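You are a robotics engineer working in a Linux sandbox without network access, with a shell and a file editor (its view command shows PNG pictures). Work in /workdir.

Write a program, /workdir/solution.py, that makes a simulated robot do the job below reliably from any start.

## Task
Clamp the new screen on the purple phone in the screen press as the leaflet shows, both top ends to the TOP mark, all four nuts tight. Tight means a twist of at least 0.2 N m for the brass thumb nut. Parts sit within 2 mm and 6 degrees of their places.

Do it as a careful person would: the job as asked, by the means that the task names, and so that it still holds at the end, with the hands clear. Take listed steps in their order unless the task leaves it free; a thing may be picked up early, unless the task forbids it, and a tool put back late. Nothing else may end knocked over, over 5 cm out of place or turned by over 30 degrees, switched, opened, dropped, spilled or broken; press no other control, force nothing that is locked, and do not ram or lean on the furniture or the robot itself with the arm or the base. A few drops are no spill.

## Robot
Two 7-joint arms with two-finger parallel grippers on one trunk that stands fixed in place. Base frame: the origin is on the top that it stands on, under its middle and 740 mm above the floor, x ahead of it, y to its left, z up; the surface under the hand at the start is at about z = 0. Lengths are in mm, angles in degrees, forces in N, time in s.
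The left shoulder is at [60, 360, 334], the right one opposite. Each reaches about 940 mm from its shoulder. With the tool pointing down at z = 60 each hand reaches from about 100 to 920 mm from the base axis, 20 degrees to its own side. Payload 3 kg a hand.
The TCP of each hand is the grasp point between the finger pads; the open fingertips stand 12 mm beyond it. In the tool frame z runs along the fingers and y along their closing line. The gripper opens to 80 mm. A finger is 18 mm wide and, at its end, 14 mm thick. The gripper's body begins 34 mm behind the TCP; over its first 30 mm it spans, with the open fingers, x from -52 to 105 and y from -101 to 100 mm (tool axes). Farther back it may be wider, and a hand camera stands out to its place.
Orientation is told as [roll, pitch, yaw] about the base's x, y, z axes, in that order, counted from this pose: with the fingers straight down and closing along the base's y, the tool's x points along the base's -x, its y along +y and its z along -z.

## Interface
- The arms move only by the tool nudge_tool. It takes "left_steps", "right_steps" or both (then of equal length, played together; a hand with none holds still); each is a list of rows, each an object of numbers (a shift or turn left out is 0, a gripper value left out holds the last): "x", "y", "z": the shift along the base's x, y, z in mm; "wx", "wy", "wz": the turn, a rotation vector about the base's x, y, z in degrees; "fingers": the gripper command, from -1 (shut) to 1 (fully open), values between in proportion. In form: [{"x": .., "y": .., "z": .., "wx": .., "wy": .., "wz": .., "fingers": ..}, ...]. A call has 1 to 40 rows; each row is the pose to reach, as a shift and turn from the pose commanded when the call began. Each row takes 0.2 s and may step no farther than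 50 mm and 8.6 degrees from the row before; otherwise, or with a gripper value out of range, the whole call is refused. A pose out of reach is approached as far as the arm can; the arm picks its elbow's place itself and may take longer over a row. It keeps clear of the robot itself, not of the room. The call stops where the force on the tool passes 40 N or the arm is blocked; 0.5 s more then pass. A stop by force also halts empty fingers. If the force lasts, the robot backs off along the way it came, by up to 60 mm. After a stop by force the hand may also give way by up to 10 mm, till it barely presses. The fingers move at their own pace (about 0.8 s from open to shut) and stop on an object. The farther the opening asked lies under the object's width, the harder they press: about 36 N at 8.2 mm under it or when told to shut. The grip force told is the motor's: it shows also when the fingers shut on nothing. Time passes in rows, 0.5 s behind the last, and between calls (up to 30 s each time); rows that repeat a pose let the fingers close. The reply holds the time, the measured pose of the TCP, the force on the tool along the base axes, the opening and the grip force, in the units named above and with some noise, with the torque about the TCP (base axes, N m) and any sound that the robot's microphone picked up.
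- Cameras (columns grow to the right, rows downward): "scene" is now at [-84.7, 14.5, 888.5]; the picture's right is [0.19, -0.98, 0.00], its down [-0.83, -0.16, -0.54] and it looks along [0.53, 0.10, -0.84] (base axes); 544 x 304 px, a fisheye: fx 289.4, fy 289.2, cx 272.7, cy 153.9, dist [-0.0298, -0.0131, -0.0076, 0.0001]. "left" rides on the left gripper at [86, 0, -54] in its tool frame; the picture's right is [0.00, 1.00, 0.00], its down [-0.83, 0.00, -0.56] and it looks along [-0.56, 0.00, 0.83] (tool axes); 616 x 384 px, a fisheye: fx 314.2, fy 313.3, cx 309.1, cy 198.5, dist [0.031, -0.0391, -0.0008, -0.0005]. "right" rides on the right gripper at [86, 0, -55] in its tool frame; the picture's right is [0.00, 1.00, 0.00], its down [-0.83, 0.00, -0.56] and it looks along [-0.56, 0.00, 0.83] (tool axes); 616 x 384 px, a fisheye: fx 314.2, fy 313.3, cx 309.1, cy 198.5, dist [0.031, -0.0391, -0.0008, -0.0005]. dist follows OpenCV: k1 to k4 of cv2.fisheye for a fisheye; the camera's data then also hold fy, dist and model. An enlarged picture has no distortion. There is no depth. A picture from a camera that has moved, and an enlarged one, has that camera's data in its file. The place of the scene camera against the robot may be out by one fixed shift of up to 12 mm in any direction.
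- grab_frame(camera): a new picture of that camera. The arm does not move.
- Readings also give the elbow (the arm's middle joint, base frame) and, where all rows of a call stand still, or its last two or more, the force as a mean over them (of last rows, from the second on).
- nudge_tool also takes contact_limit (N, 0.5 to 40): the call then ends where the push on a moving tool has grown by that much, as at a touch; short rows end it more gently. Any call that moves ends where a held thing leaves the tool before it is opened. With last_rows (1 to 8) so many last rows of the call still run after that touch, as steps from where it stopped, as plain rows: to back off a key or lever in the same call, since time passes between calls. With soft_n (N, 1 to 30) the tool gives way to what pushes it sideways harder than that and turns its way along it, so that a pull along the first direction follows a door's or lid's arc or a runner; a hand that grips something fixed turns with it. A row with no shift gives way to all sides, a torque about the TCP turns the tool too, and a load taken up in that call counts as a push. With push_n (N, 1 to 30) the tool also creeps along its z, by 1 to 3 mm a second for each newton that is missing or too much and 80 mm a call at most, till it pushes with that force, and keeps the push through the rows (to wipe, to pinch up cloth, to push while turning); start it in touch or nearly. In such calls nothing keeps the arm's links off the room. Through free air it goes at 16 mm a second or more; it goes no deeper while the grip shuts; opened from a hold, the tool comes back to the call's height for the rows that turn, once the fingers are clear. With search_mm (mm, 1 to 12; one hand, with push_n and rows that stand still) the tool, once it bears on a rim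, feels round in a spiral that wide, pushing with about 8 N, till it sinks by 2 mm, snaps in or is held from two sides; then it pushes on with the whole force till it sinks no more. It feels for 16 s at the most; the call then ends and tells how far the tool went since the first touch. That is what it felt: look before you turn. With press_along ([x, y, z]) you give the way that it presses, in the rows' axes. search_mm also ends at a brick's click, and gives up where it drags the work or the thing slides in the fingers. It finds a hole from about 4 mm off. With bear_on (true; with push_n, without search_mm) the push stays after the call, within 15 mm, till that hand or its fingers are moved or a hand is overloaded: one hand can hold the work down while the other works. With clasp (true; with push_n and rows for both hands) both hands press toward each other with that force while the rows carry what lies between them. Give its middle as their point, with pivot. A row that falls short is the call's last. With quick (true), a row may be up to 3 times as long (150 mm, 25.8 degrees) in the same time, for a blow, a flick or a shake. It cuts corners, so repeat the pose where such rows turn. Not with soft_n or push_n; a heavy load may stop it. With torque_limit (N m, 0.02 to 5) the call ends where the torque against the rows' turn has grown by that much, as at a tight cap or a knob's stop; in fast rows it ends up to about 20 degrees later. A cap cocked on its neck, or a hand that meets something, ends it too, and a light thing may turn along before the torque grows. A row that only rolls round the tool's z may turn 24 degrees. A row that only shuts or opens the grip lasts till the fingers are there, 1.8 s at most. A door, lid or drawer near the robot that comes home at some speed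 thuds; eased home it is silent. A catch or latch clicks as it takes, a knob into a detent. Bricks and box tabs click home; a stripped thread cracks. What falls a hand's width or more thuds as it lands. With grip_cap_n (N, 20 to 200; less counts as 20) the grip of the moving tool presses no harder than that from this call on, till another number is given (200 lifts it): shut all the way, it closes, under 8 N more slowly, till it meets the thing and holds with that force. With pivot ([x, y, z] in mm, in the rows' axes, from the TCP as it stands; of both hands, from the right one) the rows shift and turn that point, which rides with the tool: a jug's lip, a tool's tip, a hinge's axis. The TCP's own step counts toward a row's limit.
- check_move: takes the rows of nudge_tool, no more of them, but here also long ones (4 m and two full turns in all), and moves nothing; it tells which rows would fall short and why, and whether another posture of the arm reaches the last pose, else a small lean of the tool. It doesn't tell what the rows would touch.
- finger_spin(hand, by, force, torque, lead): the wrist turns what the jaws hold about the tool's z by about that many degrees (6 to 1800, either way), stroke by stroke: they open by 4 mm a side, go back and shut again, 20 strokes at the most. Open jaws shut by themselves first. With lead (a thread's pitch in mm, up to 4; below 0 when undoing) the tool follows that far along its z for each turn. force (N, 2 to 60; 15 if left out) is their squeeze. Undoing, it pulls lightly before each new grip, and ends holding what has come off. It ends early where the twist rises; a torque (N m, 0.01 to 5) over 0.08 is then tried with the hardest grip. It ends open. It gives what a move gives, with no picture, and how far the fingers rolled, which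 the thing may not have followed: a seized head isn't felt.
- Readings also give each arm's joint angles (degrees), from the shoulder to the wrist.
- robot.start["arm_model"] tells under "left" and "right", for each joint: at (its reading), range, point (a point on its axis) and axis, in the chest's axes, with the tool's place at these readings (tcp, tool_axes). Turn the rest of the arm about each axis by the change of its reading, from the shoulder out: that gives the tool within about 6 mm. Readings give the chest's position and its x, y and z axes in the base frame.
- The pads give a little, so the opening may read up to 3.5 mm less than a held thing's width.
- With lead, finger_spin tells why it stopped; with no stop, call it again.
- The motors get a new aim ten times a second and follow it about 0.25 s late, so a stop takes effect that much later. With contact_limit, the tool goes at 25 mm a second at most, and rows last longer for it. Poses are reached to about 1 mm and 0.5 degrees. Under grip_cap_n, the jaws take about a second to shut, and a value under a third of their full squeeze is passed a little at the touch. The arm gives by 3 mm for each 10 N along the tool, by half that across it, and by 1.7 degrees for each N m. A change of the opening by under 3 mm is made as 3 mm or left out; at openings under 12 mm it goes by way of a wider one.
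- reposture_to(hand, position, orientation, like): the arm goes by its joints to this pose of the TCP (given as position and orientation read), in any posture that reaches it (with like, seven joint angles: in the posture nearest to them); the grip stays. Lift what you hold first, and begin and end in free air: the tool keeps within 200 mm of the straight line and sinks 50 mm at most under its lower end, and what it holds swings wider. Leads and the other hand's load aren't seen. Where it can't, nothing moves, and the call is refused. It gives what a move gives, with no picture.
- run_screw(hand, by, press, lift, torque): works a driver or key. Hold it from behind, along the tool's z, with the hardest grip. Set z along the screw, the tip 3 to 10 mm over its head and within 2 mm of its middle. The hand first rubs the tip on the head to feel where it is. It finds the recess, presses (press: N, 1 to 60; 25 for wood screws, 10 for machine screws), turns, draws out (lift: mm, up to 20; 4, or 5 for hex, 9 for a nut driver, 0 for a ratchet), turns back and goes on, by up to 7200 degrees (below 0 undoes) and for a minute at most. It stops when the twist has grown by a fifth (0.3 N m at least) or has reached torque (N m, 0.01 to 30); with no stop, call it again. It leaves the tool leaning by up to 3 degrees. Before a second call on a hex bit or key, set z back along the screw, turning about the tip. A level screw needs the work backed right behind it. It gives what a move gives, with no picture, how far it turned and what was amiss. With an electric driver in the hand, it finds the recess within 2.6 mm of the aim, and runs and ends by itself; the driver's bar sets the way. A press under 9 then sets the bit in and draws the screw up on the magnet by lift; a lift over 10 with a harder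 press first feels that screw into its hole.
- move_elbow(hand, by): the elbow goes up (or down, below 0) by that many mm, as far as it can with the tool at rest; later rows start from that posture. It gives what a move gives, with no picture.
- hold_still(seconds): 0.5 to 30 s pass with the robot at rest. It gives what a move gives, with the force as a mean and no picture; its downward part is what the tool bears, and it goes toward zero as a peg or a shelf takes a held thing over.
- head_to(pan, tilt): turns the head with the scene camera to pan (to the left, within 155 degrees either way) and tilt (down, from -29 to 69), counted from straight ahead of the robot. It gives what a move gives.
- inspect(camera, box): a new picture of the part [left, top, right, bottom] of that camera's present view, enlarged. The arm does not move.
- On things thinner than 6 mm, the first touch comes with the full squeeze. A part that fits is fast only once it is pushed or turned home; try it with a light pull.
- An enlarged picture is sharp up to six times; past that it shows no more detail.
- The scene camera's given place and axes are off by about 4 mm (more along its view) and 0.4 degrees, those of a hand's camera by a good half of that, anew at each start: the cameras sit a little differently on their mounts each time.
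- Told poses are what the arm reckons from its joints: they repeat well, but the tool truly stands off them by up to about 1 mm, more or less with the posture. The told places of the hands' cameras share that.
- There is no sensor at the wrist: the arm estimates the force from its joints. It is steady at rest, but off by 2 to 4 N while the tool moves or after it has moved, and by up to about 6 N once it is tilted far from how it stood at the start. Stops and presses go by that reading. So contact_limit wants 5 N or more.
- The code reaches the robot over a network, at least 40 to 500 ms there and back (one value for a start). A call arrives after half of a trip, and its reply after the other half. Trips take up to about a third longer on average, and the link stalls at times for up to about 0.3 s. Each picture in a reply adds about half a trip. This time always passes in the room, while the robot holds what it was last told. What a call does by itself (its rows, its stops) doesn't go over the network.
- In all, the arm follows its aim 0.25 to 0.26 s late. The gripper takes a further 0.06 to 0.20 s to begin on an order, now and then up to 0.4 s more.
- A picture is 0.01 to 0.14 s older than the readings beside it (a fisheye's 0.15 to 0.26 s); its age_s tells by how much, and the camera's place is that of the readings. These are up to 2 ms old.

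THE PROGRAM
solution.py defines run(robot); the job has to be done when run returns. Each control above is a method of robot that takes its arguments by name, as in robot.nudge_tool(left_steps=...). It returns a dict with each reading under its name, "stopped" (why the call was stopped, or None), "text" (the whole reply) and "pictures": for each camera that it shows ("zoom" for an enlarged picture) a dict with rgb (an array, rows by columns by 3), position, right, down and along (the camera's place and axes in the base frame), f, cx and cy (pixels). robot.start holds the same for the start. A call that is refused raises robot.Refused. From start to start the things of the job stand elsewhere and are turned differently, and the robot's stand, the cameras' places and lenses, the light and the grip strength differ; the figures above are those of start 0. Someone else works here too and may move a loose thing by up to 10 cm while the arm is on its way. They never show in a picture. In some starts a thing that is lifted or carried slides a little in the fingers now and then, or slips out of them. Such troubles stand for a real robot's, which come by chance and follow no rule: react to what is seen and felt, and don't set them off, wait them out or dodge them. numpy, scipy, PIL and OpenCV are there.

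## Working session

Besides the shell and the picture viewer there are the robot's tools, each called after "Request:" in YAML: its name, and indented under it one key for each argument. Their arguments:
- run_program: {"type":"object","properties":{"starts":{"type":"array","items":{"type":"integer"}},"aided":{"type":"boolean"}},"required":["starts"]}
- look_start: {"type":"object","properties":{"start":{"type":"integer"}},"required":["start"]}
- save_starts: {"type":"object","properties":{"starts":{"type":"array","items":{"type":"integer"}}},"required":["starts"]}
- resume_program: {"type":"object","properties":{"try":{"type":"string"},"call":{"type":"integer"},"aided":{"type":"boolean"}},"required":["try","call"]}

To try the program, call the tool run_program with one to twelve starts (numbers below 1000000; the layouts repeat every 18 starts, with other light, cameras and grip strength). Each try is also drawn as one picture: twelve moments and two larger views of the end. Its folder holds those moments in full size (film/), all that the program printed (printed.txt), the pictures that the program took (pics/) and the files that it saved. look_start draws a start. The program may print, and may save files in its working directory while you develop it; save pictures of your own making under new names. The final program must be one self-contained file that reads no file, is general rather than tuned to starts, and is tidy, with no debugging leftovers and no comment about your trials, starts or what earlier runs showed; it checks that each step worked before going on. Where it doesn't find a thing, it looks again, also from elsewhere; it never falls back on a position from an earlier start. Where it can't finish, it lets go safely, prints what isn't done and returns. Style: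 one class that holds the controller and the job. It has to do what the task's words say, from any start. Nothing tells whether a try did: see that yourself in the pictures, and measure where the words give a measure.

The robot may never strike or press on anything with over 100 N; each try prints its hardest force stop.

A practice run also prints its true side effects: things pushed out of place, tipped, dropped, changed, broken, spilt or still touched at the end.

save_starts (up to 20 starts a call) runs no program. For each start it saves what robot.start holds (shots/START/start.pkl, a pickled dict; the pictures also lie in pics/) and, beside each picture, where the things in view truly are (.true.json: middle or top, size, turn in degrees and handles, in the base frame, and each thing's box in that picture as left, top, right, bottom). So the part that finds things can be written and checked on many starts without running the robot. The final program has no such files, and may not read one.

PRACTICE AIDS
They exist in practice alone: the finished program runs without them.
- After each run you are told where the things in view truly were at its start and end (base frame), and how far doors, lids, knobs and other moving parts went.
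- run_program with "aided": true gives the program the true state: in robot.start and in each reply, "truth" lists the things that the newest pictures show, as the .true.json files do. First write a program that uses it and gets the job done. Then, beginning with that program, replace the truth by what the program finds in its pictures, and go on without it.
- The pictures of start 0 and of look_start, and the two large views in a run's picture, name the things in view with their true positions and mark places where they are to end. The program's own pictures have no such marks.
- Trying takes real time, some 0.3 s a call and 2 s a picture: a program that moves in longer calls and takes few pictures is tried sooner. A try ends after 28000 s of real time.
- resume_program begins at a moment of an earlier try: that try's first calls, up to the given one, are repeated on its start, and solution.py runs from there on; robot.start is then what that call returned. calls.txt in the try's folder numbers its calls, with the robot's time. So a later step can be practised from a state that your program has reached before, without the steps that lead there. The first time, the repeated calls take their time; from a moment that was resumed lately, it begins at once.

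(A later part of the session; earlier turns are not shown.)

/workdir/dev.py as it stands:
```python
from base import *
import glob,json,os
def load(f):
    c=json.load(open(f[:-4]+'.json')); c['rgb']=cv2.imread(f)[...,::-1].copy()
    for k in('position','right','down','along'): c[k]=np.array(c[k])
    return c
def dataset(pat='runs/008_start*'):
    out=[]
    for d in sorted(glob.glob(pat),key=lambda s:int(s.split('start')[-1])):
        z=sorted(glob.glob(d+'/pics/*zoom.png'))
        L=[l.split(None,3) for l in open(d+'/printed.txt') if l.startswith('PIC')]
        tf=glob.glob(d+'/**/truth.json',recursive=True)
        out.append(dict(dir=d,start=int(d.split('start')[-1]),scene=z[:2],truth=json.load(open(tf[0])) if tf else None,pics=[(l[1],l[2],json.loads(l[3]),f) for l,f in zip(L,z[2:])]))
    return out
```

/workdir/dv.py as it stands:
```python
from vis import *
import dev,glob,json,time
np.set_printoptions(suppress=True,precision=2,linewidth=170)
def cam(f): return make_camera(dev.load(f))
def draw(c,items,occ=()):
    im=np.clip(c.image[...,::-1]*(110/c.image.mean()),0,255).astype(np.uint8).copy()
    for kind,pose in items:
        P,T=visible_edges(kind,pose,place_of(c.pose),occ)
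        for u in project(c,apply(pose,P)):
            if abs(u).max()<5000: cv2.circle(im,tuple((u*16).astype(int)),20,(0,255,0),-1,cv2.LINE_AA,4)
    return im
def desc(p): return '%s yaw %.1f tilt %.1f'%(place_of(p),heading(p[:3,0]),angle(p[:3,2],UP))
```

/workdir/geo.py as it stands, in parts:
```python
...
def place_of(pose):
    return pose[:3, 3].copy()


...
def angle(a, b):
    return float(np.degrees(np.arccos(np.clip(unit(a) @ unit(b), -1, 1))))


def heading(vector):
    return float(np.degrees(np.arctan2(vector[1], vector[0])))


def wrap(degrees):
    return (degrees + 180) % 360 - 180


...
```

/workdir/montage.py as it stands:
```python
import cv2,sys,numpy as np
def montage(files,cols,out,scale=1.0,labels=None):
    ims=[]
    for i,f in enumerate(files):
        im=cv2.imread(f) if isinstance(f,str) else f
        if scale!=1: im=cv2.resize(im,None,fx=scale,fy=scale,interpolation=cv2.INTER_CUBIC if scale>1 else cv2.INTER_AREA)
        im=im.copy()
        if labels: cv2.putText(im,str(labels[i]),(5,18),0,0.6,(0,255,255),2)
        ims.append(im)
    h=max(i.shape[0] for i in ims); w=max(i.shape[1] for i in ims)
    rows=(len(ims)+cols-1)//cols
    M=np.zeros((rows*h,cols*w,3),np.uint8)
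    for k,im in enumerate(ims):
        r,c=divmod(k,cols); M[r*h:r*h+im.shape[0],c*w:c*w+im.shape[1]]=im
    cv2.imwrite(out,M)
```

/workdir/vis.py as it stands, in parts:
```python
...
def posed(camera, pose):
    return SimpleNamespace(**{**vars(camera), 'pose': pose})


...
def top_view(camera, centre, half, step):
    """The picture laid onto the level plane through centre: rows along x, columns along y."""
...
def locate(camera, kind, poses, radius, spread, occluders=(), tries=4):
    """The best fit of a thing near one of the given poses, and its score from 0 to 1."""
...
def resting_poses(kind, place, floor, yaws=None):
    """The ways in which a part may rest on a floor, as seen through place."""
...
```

View /workdir/v/a.png

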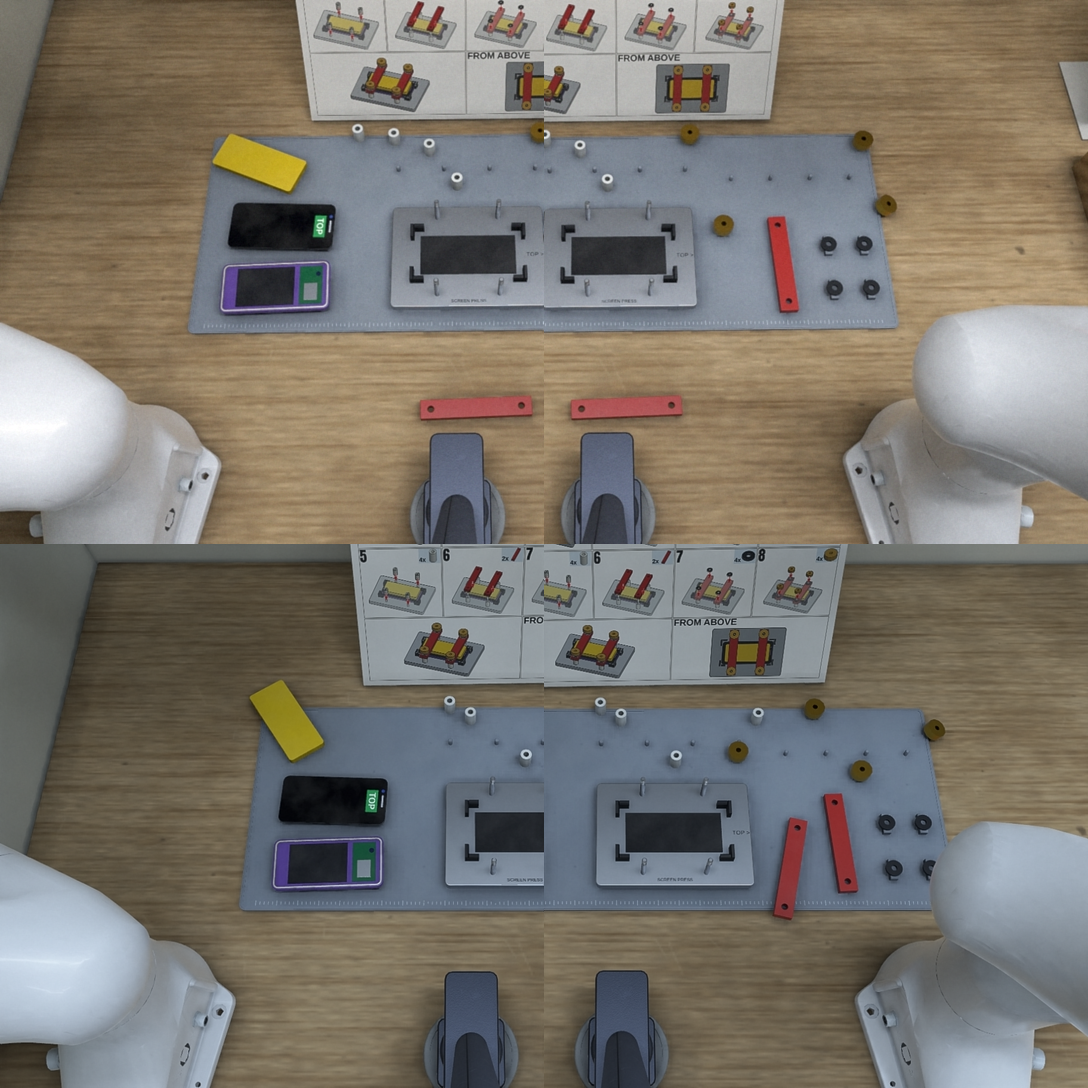

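```bash
cd /workdir && cat > t4.py <<'E'
from dv import *
from montage import montage
import pickle,sys
cal=pickle.load(open('cal.pkl','rb'))
K={'body':'phone'}
ims={}
for d in dev.dataset():
    for k,h,P,f in d['pics']:
        k=K.get(k,k)
        if k=='press': continue
        c=cam(f); c=posed(c,c.pose@cal[d['start'],h][0])
        t=min(d['truth'],key=lambda t:np.linalg.norm(np.array(t['centre'])-P))
        floor={'phone':10,'screen':10,'washer':10}.get(k,3)
        yaw=t['yaw']+(90 if k=='bar' else 0)
        t0=time.time()
        poses=resting_poses(k,np.array(P)+[4,-5,0],floor,None if k in ROUND else yaw+np.arange(-6,7,3)+1)
        pose,s=locate(c,k,poses,15,(10,10,3,6,6,5))
        print(d['start'],h,k,'s %.2f'%s,'d',place_of(pose)-P,'yaw %.1f'%(wrap(2*(heading(pose[:3,0])-yaw))/2),'tilt %.1f/%d'%(angle(pose[:3,2],UP),t['tilt']),'%.2fs'%(time.time()-t0))
        ims.setdefault(k,[]).append((draw(c,[(k,pose)]),'%d %.2f'%(d['start'],s)))
for k,v in ims.items(): montage([i for i,_ in v[:20]],5,'v/f_%s.png'%k,0.5,[l for _,l in v[:20]])
E
python t4.py | sort -k3,3 -s
```

```text
0 right bar s 0.77 d [ 0.24 -1.41 -1.24] yaw -0.3 tilt 0.8/0 0.06s
0 left bar s 0.74 d [-1.46  0.54 -2.29] yaw -0.4 tilt 1.7/0 0.07s
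1 left bar s 0.81 d [ 0.24 -1.51 -2.8 ] yaw 0.3 tilt 1.4/0 0.07s
1 left bar s 0.83 d [ 0.69 -1.36 -2.31] yaw -0.0 tilt 1.6/0 0.09s
2 left bar s 0.82 d [-1.27 -1.07 -2.1 ] yaw 0.0 tilt 0.8/2 0.08s
2 left bar s 0.86 d [-1.55 -1.52 -2.01] yaw -0.2 tilt 1.7/0 0.03s
5 left bar s 0.80 d [-0.31  0.57 -1.68] yaw -0.0 tilt 1.3/0 0.08s
5 left bar s 0.86 d [-0.19  0.15 -2.62] yaw -1.1 tilt 1.2/0 0.03s
10 left bar s 0.83 d [ 1.11  0.85 -1.76] yaw -0.4 tilt 1.8/0 0.07s
10 left bar s 0.83 d [ 1.39  0.67 -1.47] yaw -0.5 tilt 2.2/0 0.07s
11 left bar s 0.14 d [11.84 -7.24 -5.16] yaw 1.7 tilt 1.4/91 0.06s
11 left bar s 0.89 d [ 1.62  0.2  -2.77] yaw 0.5 tilt 7.0/7 0.03s
13 left bar s 0.87 d [ 1.4  -0.11 -1.77] yaw 0.4 tilt 0.7/0 0.03s
13 left bar s 0.75 d [ 1.3  -0.18 -1.32] yaw -0.3 tilt 1.0/0 0.06s
14 left bar s 0.86 d [ 0.72 -0.89 -2.35] yaw -0.0 tilt 1.3/0 0.03s
14 left bar s 0.84 d [ 0.96 -0.78 -2.36] yaw -0.2 tilt 1.8/0 0.07s
15 right bar s 0.79 d [-0.64 -0.23 -1.05] yaw -0.1 tilt 6.1/8 0.07s
15 left bar s 0.83 d [ 0.07 -1.47 -2.73] yaw -0.1 tilt 1.4/0 0.07s
16 left bar s 0.87 d [-1.25 -0.17 -2.29] yaw -0.3 tilt 1.6/0 0.03s
16 left bar s 0.83 d [-0.95  0.18 -1.97] yaw -0.4 tilt 1.6/0 0.06s
0 right nut s 0.90 d [-1.48 -0.43 -1.16] yaw -3.0 tilt 0.9/0 0.05s
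0 left nut s 0.94 d [-1.71  0.62 -0.17] yaw -12.8 tilt 21.2/21 0.06s
1 right nut s 0.93 d [-0.54  0.04 -1.36] yaw -58.0 tilt 0.6/0 0.06s
1 right nut s 0.92 d [-0.76 -0.04 -1.47] yaw -71.8 tilt 0.4/0 0.06s
2 right nut s 0.92 d [-0.9   0.26 -1.36] yaw -47.9 tilt 0.7/0 0.05s
2 right nut s 0.92 d [-0.82  0.57 -1.34] yaw 89.0 tilt 0.9/0 0.05s
5 right nut s 0.91 d [ 0.06  0.8  -1.74] yaw -44.0 tilt 0.5/0 0.06s
5 right nut s 0.88 d [-0.27  0.66 -1.25] yaw 15.1 tilt 1.0/0 0.05s
10 right nut s 0.92 d [ 0.6   0.48 -0.81] yaw 30.7 tilt 0.2/0 0.05s
10 left nut s 0.93 d [1.01 1.09 1.66] yaw -42.7 tilt 19.1/18 0.05s
11 right nut s 0.89 d [ 0.05  0.16 -1.85] yaw -16.1 tilt 1.2/0 0.05s
11 right nut s 0.88 d [-1.84 -0.61 -0.96] yaw 86.3 tilt 1.7/0 0.05s
13 right nut s 0.87 d [ 0.79  0.16 -1.99] yaw -25.7 tilt 0.5/0 0.05s
13 right nut s 0.93 d [ 0.15 -0.02 -1.3 ] yaw 89.9 tilt 0.4/0 0.05s
14 right nut s 0.92 d [-0.27 -0.07 -1.1 ] yaw 90.0 tilt 0.6/0 0.05s
14 right nut s 0.94 d [-0.55 -0.43 -0.95] yaw -8.9 tilt 0.5/0 0.05s
15 right nut s 0.93 d [-1.46  0.15 -0.95] yaw -9.0 tilt 0.8/0 0.06s
15 right nut s 0.94 d [-1.03  0.01 -1.  ] yaw 79.0 tilt 0.6/0 0.05s
16 right nut s 0.89 d [-2.01  0.12  0.63] yaw -40.1 tilt 40.7/40 0.05s
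16 right nut s 0.88 d [ 0.01  0.63 -1.55] yaw 65.9 tilt 0.3/0 0.05s
0 right pad s 0.88 d [ 0.37  0.88 -1.46] yaw -0.5 tilt 2.1/0 0.03s
1 right pad s 0.94 d [-0.55 -0.06 -2.6 ] yaw -0.4 tilt 0.7/0 0.03s
2 left pad s 0.85 d [-1.1  -0.62 -2.69] yaw 0.4 tilt 0.4/0 0.03s
5 right pad s 0.98 d [ 0.97  0.98 -1.82] yaw -0.4 tilt 0.0/0 0.03s
10 left pad s 0.97 d [-0.39  1.27 -1.48] yaw 0.1 tilt 1.5/0 0.03s
11 right pad s 0.98 d [-0.28 -0.02 -2.16] yaw 0.2 tilt 0.2/0 0.02s
13 right pad s 0.98 d [ 0.26 -0.14 -2.45] yaw -0.5 tilt 0.1/0 0.03s
14 left pad s 0.80 d [ 1.13 -0.29 -2.67] yaw -0.2 tilt 0.5/0 0.06s
15 left pad s 0.86 d [-1.01 -0.7  -2.64] yaw -0.3 tilt 0.2/0 0.03s
16 right pad s 0.98 d [-0.42  0.22 -2.29] yaw -0.3 tilt 0.1/0 0.03s
0 right phone s 0.88 d [ 0.21 -0.55 -1.  ] yaw -0.0 tilt 0.8/0 0.03s
1 right phone s 0.91 d [-0.45 -1.4  -1.61] yaw 0.1 tilt 0.1/0 0.03s
2 right phone s 0.90 d [-0.73 -0.82 -2.13] yaw -0.2 tilt 0.3/0 0.03s
5 right phone s 0.92 d [-0.19 -0.07 -2.1 ] yaw -0.5 tilt 0.3/0 0.03s
10 right phone s 0.90 d [ 0.96 -0.94 -0.92] yaw 0.2 tilt 0.2/0 0.03s
11 right phone s 0.88 d [ 0.01 -0.88 -2.01] yaw 0.2 tilt 0.2/0 0.03s
13 right phone s 0.86 d [ 0.51 -1.02 -1.93] yaw -0.5 tilt 0.2/0 0.03s
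14 right phone s 0.90 d [-0.04 -1.28 -2.22] yaw -0.1 tilt 0.2/0 0.03s
15 right phone s 0.96 d [-1.34 -0.13 -1.16] yaw -0.3 tilt 0.7/0 0.03s
16 right phone s 0.93 d [ 0.91  0.25 -1.08] yaw -0.4 tilt 0.6/0 0.03s
0 right screen s 0.91 d [ 0.24  0.99 -1.48] yaw -0.2 tilt 0.2/0 0.03s
1 right screen s 0.91 d [-0.57  0.3  -2.37] yaw 0.0 tilt 0.1/0 0.03s
2 right screen s 0.94 d [-0.79  0.39 -2.42] yaw -0.1 tilt 0.1/0 0.05s
5 right screen s 0.92 d [-0.8   0.96 -2.48] yaw -0.4 tilt 0.1/0 0.03s
10 right screen s 0.90 d [ 1.2   0.32 -1.56] yaw 0.1 tilt 0.2/0 0.03s
11 right screen s 0.92 d [-0.41  0.21 -2.41] yaw 0.2 tilt 0.2/0 0.03s
13 right screen s 0.92 d [ 0.09  0.32 -2.12] yaw -0.4 tilt 0.1/0 0.03s
14 right screen s 0.86 d [ 0.14 -1.43 -2.97] yaw -0.1 tilt 1.0/0 0.06s
15 right screen s 0.96 d [ 0.42 -1.06 -2.01] yaw -0.2 tilt 0.5/0 0.03s
16 right screen s 0.94 d [-0.77  0.45 -2.23] yaw -0.2 tilt 0.3/0 0.03s
0 right sleeve s 0.94 d [-1.03  0.42  0.68] yaw 26.0 tilt 0.0/0 0.03s
0 right sleeve s 0.96 d [-0.29  0.14  1.51] yaw -89.0 tilt 0.2/0 0.03s
1 right sleeve s 1.00 d [-0.8  -0.08  0.11] yaw 5.0 tilt 0.2/0 0.04s
1 right sleeve s 0.99 d [-0.71 -0.51  0.11] yaw 32.0 tilt 0.2/0 0.04s
2 right sleeve s 0.96 d [-1.58 -0.58 -0.49] yaw 86.3 tilt 89.7/90 0.04s
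2 right sleeve s 0.97 d [-1.22 -0.03 -0.11] yaw -0.0 tilt 0.3/0 0.04s
5 right sleeve s 0.97 d [-1.05 -0.41 -0.28] yaw -88.2 tilt 90.1/90 0.04s
5 right sleeve s 0.95 d [-0.95  0.76  0.13] yaw -61.0 tilt 0.2/0 0.04s
10 right sleeve s 0.98 d [ 0.31 -0.28  1.24] yaw 66.0 tilt 0.1/0 0.04s
10 right sleeve s 0.99 d [-0.01  0.    0.99] yaw 15.0 tilt 0.0/0 0.03s
11 right sleeve s 0.91 d [-0.52  0.22  0.17] yaw -77.0 tilt 0.1/0 0.03s
11 right sleeve s 0.99 d [-0.78  0.18  0.46] yaw -30.0 tilt 0.1/0 0.03s
13 right sleeve s 0.95 d [-0.64 -0.42 -0.17] yaw -88.8 tilt 89.7/90 0.03s
13 right sleeve s 0.96 d [-0.52 -0.62 -0.24] yaw 89.0 tilt 0.2/0 0.04s
14 right sleeve s 0.94 d [-0.85 -1.25 -0.29] yaw 80.2 tilt 89.9/90 0.04s
14 right sleeve s 0.94 d [-0.96 -0.49 -0.12] yaw -57.0 tilt 0.2/0 0.04s
15 right sleeve s 0.98 d [-1.17  0.03  0.4 ] yaw -8.0 tilt 0.4/0 0.04s
15 right sleeve s 0.96 d [-1.6   0.37  0.13] yaw 27.0 tilt 0.2/0 0.03s
16 right sleeve s 0.97 d [-0.87  0.09  0.32] yaw -48.0 tilt 0.2/0 0.03s
16 right sleeve s 0.95 d [-0.93  0.12  0.16] yaw 56.0 tilt 0.2/0 0.03s
0 left washer s 0.93 d [-1.35  1.01 -1.71] yaw -90.0 tilt 0.2/0 0.02s
1 left washer s 0.95 d [ 0.92 -1.05 -1.66] yaw 90.0 tilt 0.4/0 0.02s
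2 left washer s 0.94 d [-1.8  -0.94 -1.58] yaw -90.0 tilt 0.5/0 0.02s
5 left washer s 0.94 d [-0.21  0.61 -1.33] yaw -90.0 tilt 0.2/0 0.02s
10 left washer s 0.92 d [ 0.5   1.   -0.26] yaw 90.0 tilt 0.3/0 0.02s
11 left washer s 0.94 d [ 1.76  0.1  -1.4 ] yaw 90.0 tilt 0.1/0 0.02s
13 left washer s 0.95 d [ 1.57  0.12 -1.45] yaw -90.0 tilt 0.3/0 0.02s
14 left washer s 0.94 d [ 0.44 -0.85 -1.9 ] yaw 90.0 tilt 0.7/0 0.02s
15 left washer s 0.95 d [-0.43 -0.83 -1.41] yaw 90.0 tilt 0.3/0 0.02s
16 left washer s 0.94 d [-1.25  0.6  -1.41] yaw 90.0 tilt 0.6/0 0.02s
```

View /workdir/v/f_bar.png

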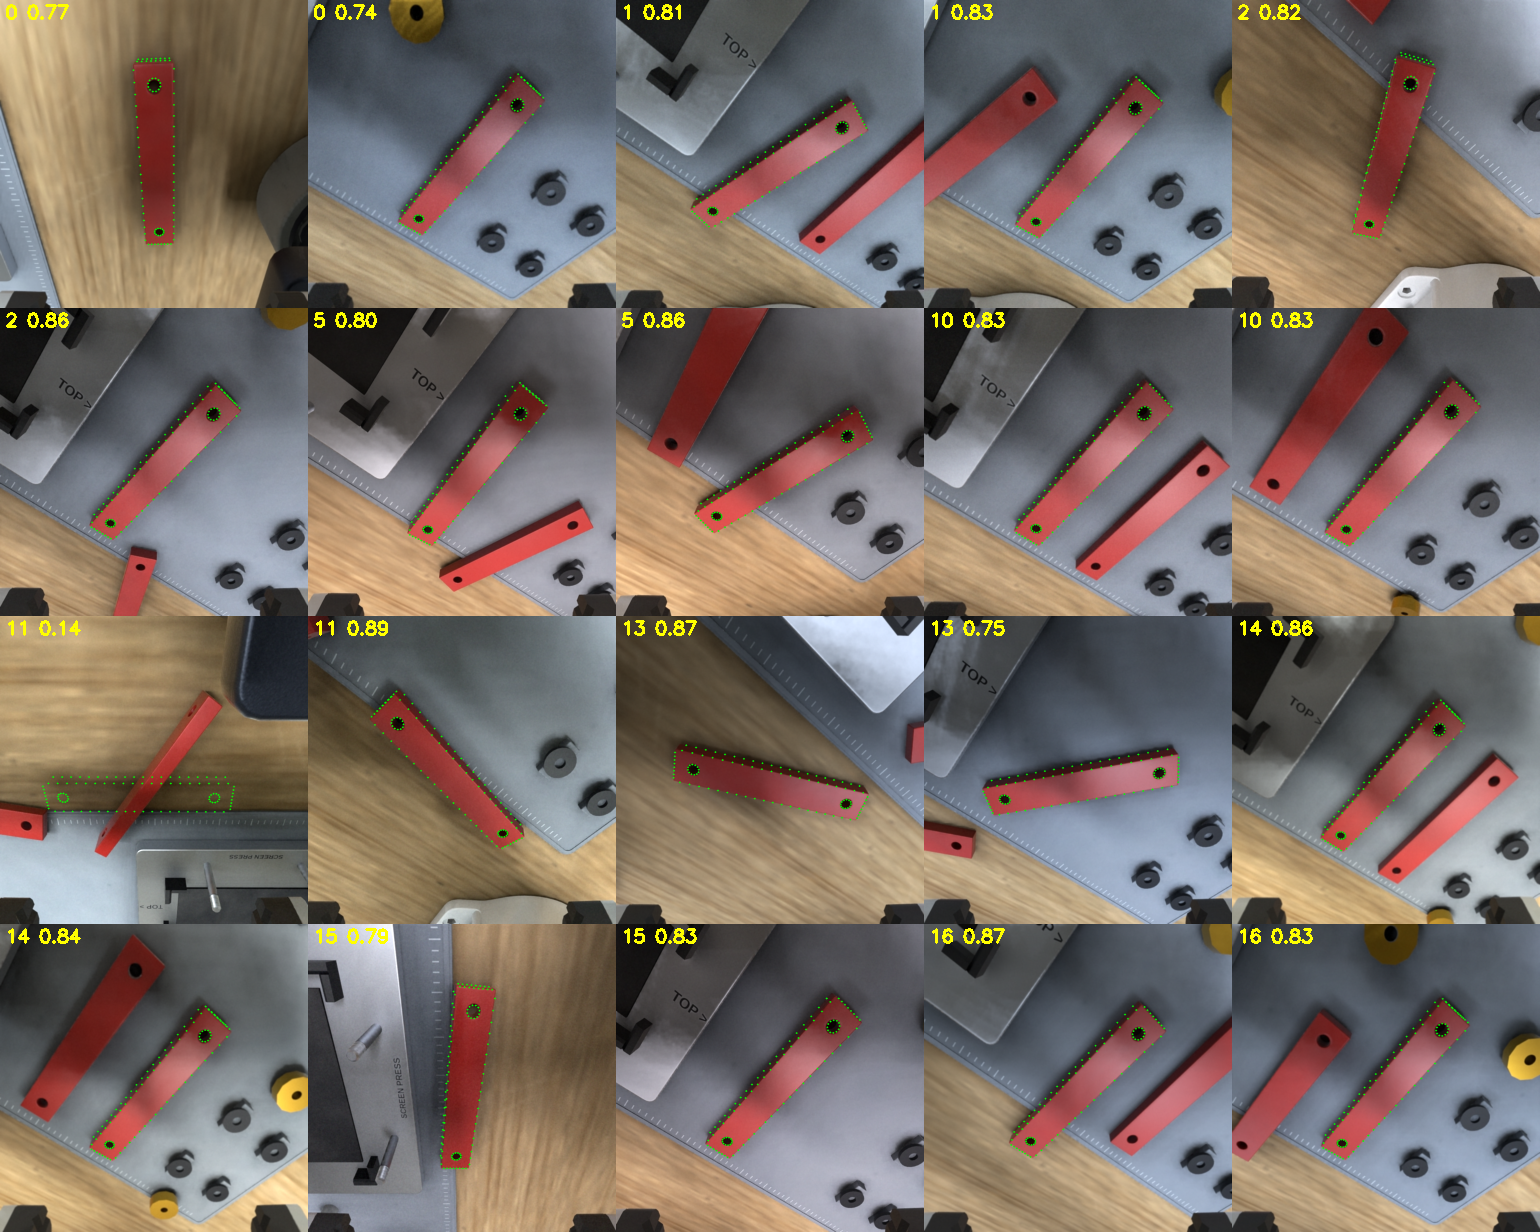

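View /workdir/v/f_nut.png

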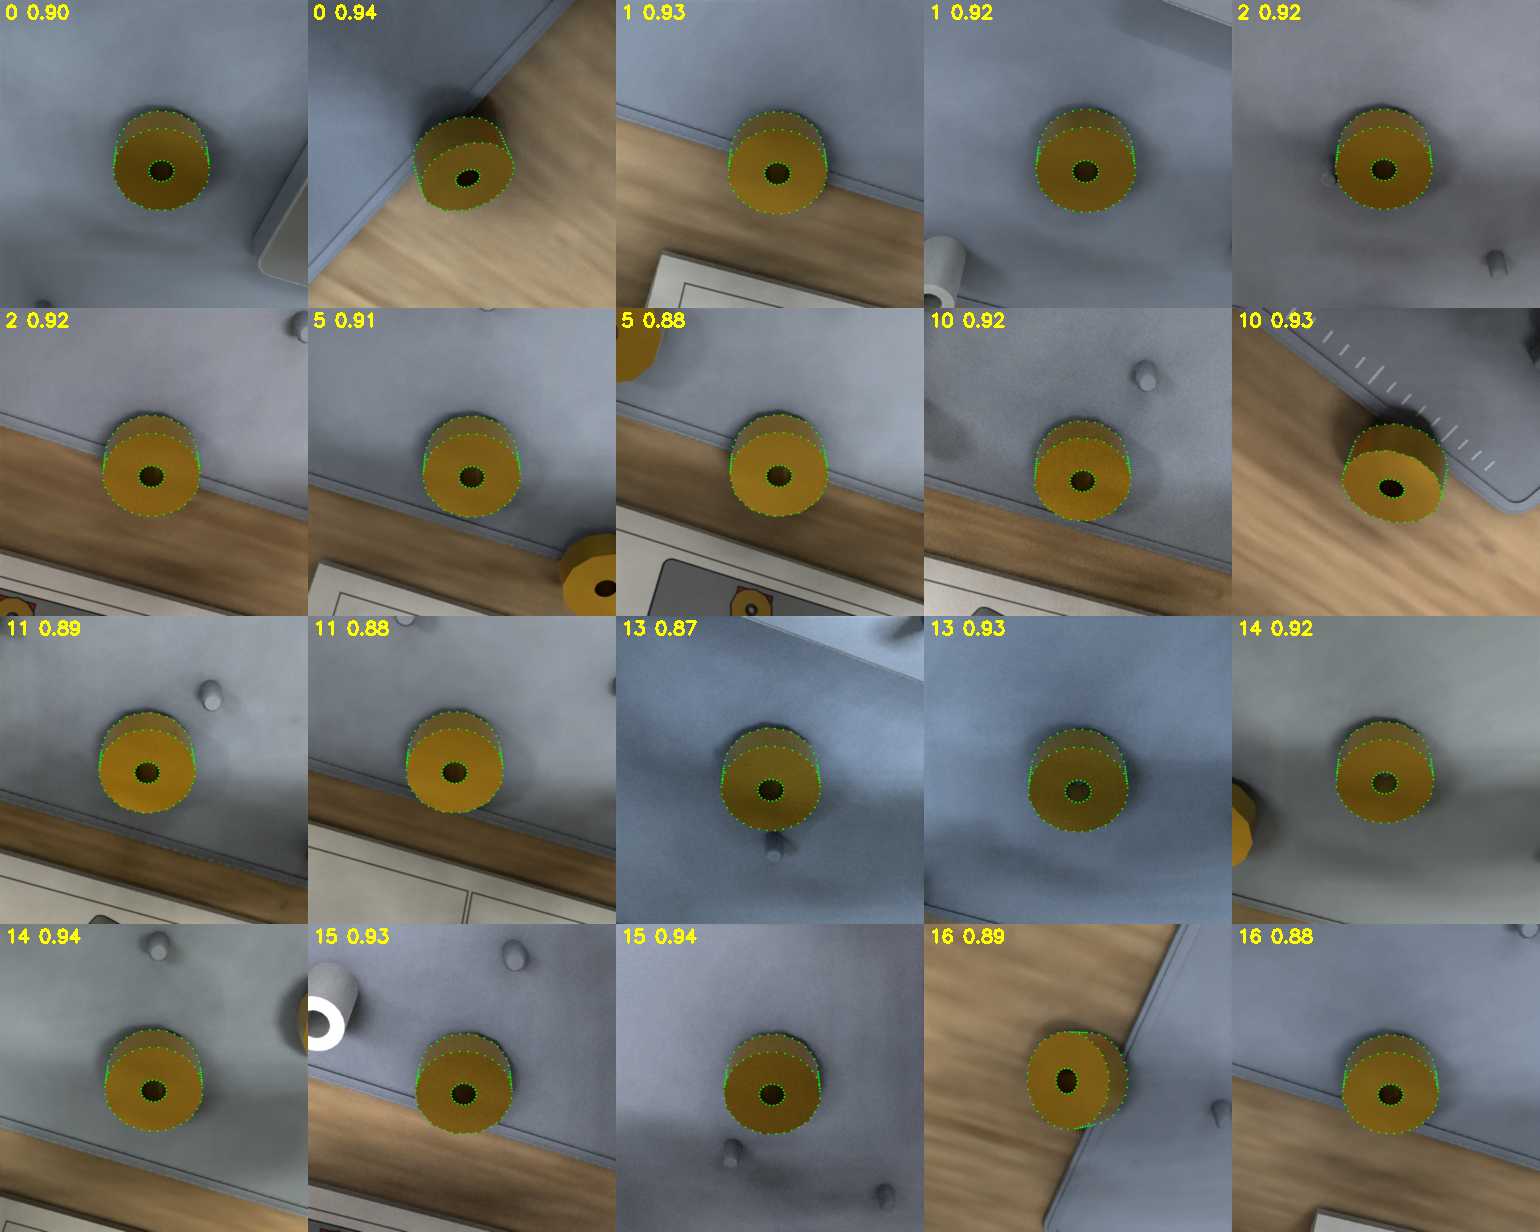

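```bash
cd /workdir
python - <<'E'
import json,glob,numpy as np
for s in range(18):
    T={}
    for f in glob.glob(f'shots/{s}/**/*.true.json',recursive=True):
        j=json.load(open(f))
        j=j if isinstance(j,list) else j.get('things',j)
        for t in j: T[tuple(t['centre'])]=t
    out=[]
    for t in T.values():
        k=t['name'].split()[-1]
        if k in('bar','body','leaflet') : out.append('%s(%d,%d,%d y%d t%d)'%(k,*t['centre'],t['yaw'],t['tilt']))
    print(s,' '.join(sorted(out)))
E
cat runs/007_start12/calls.txt | head -30; python -c "
import pickle
s=pickle.load(open('/workdir/shots/0/start.pkl','rb'));print(s.keys());print(s['arm_model']['right'])"
```

```text
0 bar(123,-22,5 y-178 t0) bar(303,-220,8 y-88 t0) body(273,220,14 y-88 t0)
1 bar(220,-206,8 y-104 t0) bar(253,-270,8 y-88 t0) body(223,170,14 y-88 t0)
2 bar(134,-183,7 y-64 t2) bar(253,-115,8 y-90 t0) body(223,270,14 y-88 t0)
3 bar(253,-115,8 y-90 t0) bar(77,-115,5 y139 t0) body(223,270,14 y-88 t0)
4 bar(122,-193,7 y-103 t2) bar(253,-115,8 y-90 t0) body(223,270,14 y-88 t0)
5 bar(204,-172,8 y-105 t0) bar(233,-102,8 y95 t0) body(223,270,14 y-88 t0)
6 bar(116,-109,5 y177 t0) bar(281,-190,8 y115 t0) body(273,220,14 y-88 t0)
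7 bar(163,-197,5 y-136 t0) bar(303,-270,8 y-88 t0) body(273,170,14 y-88 t0)
8 bar(103,-105,5 y177 t0) bar(303,-115,8 y-90 t0) body(273,270,14 y-88 t0)
9 bar(232,-273,8 y-86 t0) bar(303,-215,8 y-90 t0) body(273,170,14 y-88 t0)
10 bar(303,-165,8 y-90 t0) bar(303,-220,8 y-88 t0) body(273,220,14 y-88 t0)
11 bar(139,-49,13 y-1 t91) bar(165,-191,8 y-10 t7) body(223,270,14 y-88 t0) leaflet(561,48,133 y-90 t0)
12 bar(253,-115,8 y-90 t0) bar(35,-126,5 y46 t0) body(223,270,14 y-88 t0) leaflet(578,156,133 y-92 t0)
13 bar(173,-94,5 y26 t0) bar(298,-180,8 y-129 t0) body(273,220,14 y-88 t0)
14 bar(253,-115,8 y-90 t0) bar(253,-170,8 y-88 t0) body(223,270,14 y-88 t0)
15 bar(212,-10,7 y-6 t8) bar(303,-165,8 y-90 t0) body(273,220,14 y-88 t0)
16 bar(254,-118,8 y88 t0) bar(303,-170,8 y-88 t0) body(273,270,14 y-88 t0)
17 bar(121,126,5 y4 t0) bar(203,-99,8 y85 t0) body(223,270,14 y-88 t0)
1 1.6 s nudge_tool
2 3.6 s nudge_tool
3 4.7 s nudge_tool
4 6.0 s head_to
5 6.2 s grab_frame
6 8.9 s nudge_tool
7 12.4 s nudge_tool
8 12.5 s grab_frame
9 14.7 s nudge_tool
10 14.8 s grab_frame
11 17.6 s nudge_tool
12 17.7 s grab_frame
13 19.9 s nudge_tool
14 20.1 s grab_frame
15 22.4 s nudge_tool
16 22.6 s grab_frame
17 22.8 s inspect
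18 24.9 s nudge_tool
19 26.6 s head_to
20 26.8 s grab_frame
21 28.6 s head_to
22 28.8 s grab_frame
23 31.1 s head_to
24 31.3 s grab_frame
dict_keys(['stopped', 'text', 'time', 'left_position', 'left_orientation', 'left_ft_force', 'left_torque', 'left_grip_width', 'left_grasp_force', 'left_joint angles', 'left_elbow', 'right_position', 'right_orientation', 'right_ft_force', 'right_torque', 'right_grip_width', 'right_grasp_force', 'right_joint angles', 'right_elbow', 'chest position', 'chest axes', 'head pan, tilt', 'pictures', 'arm_model'])
{'at': [-0.47, -20.29, 1.42, 148.31, 0.53, 51.99, 0.44], 'range': [[-164.0, 164.0], [-99.0, 99.0], [-164.0, 164.0], [6.0, 174.0], [-164.0, 164.0], [-33.0, 179.0], [-209.0, 119.0]], 'point': [[60.0, -360.0, 0.0], [60.0, -360.0, 0.0], [-49.6, -359.1, 296.4], [27.8, -357.7, 325.0], [381.1, -353.8, 153.5], [381.1, -353.8, 153.5], [469.1, -353.1, 46.5]], 'axis': [[0.0, 0.0, 1.0], [0.0082, 1.0, 0.0], [-0.3468, 0.0028, 0.938], [-0.0151, 0.9999, -0.0086], [0.7877, 0.0066, -0.616], [-0.0094, 1.0, -0.0013], [-0.0002, -0.0013, -1.0]], 'slides': [False, False, False, False, False, False, False], 'tcp': [469.0, -353.3, -53.5], 'tool_axes': [[-1.0, -0.0018, 0.0002], [-0.0018, 1.0, -0.0013], [-0.0002, -0.0013, -1.0]]}
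```

```bash
cd /workdir && grep -h -i -m6 "short" runs/00[2-7]*/printed.txt | cut -c1-700 | head -12; ls runs/008_start0 runs/008_start0/film
```

```text
{'stopped': None, 'text': 'right hand would fall short: row 1, 2, 3 (row 1: joint 4 at its end (1 is at the shoulder); short by 106.0 mm and 0.0 degrees; no clear posture reaches the last pose from here)', 'right hand would fall short': 'row 1, 2, 3 (row 1: joint 4 at its end (1 is at the shoulder); short by 106.0 mm and 0.0 degrees; no clear posture reaches the last pose from here)', 'truth': [{'name': 'purple phone body', 'centre': [223.0, 270.0, 14.0], 'size': [132.0, 64.0, 8.0], 'yaw': -88.0, 'tilt': 0, 'foot_top_z': [10.0, 18.0]}, {'name': 'replacement screen', 'centre': [308.0, 270.0, 11.0], 'size': [132.0, 64.0, 2.0], 'yaw': -92.0, 'tilt': 0, 'foot_top_z': [10.0, 12.0]}, {'name': 'yel
runs/008_start0:
calls.txt
film
film.png
pics
printed.txt
solution.py
truth.json

runs/008_start0/film:
00_0s.png
01_7s.png
02_8s.png
03_16s.png
04_21s.png
05_27s.png
06_34s.png
07_40s.png
08_45s.png
09_51s.png
10_58s.png
11_60s.png
```

```bash
cd /workdir && cat > t5.py <<'E'
from dv import *
from montage import montage
D=dev.dataset()
ims=[]
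for d in (D[0],D[1],D[4],D[5]):
    out=None
    for f in d['scene']:
        c=cam(f)
        ph=[t for t in d['truth'] if 'phone' in t['name']][0]['centre']
        im,P,v=top_view(c,np.array([ph[0]+60,ph[1]-285,8]),(200,430),1)
        out=im*v[...,None] if out is None else np.where(v[...,None]&(P[...,1:2]<0),im,out)
    ims.append(np.clip(out[::-1,::-1,::-1],0,255).astype(np.uint8))
montage(ims,2,'v/a.png')
E
python t5.py
```

```text
(no output)
```

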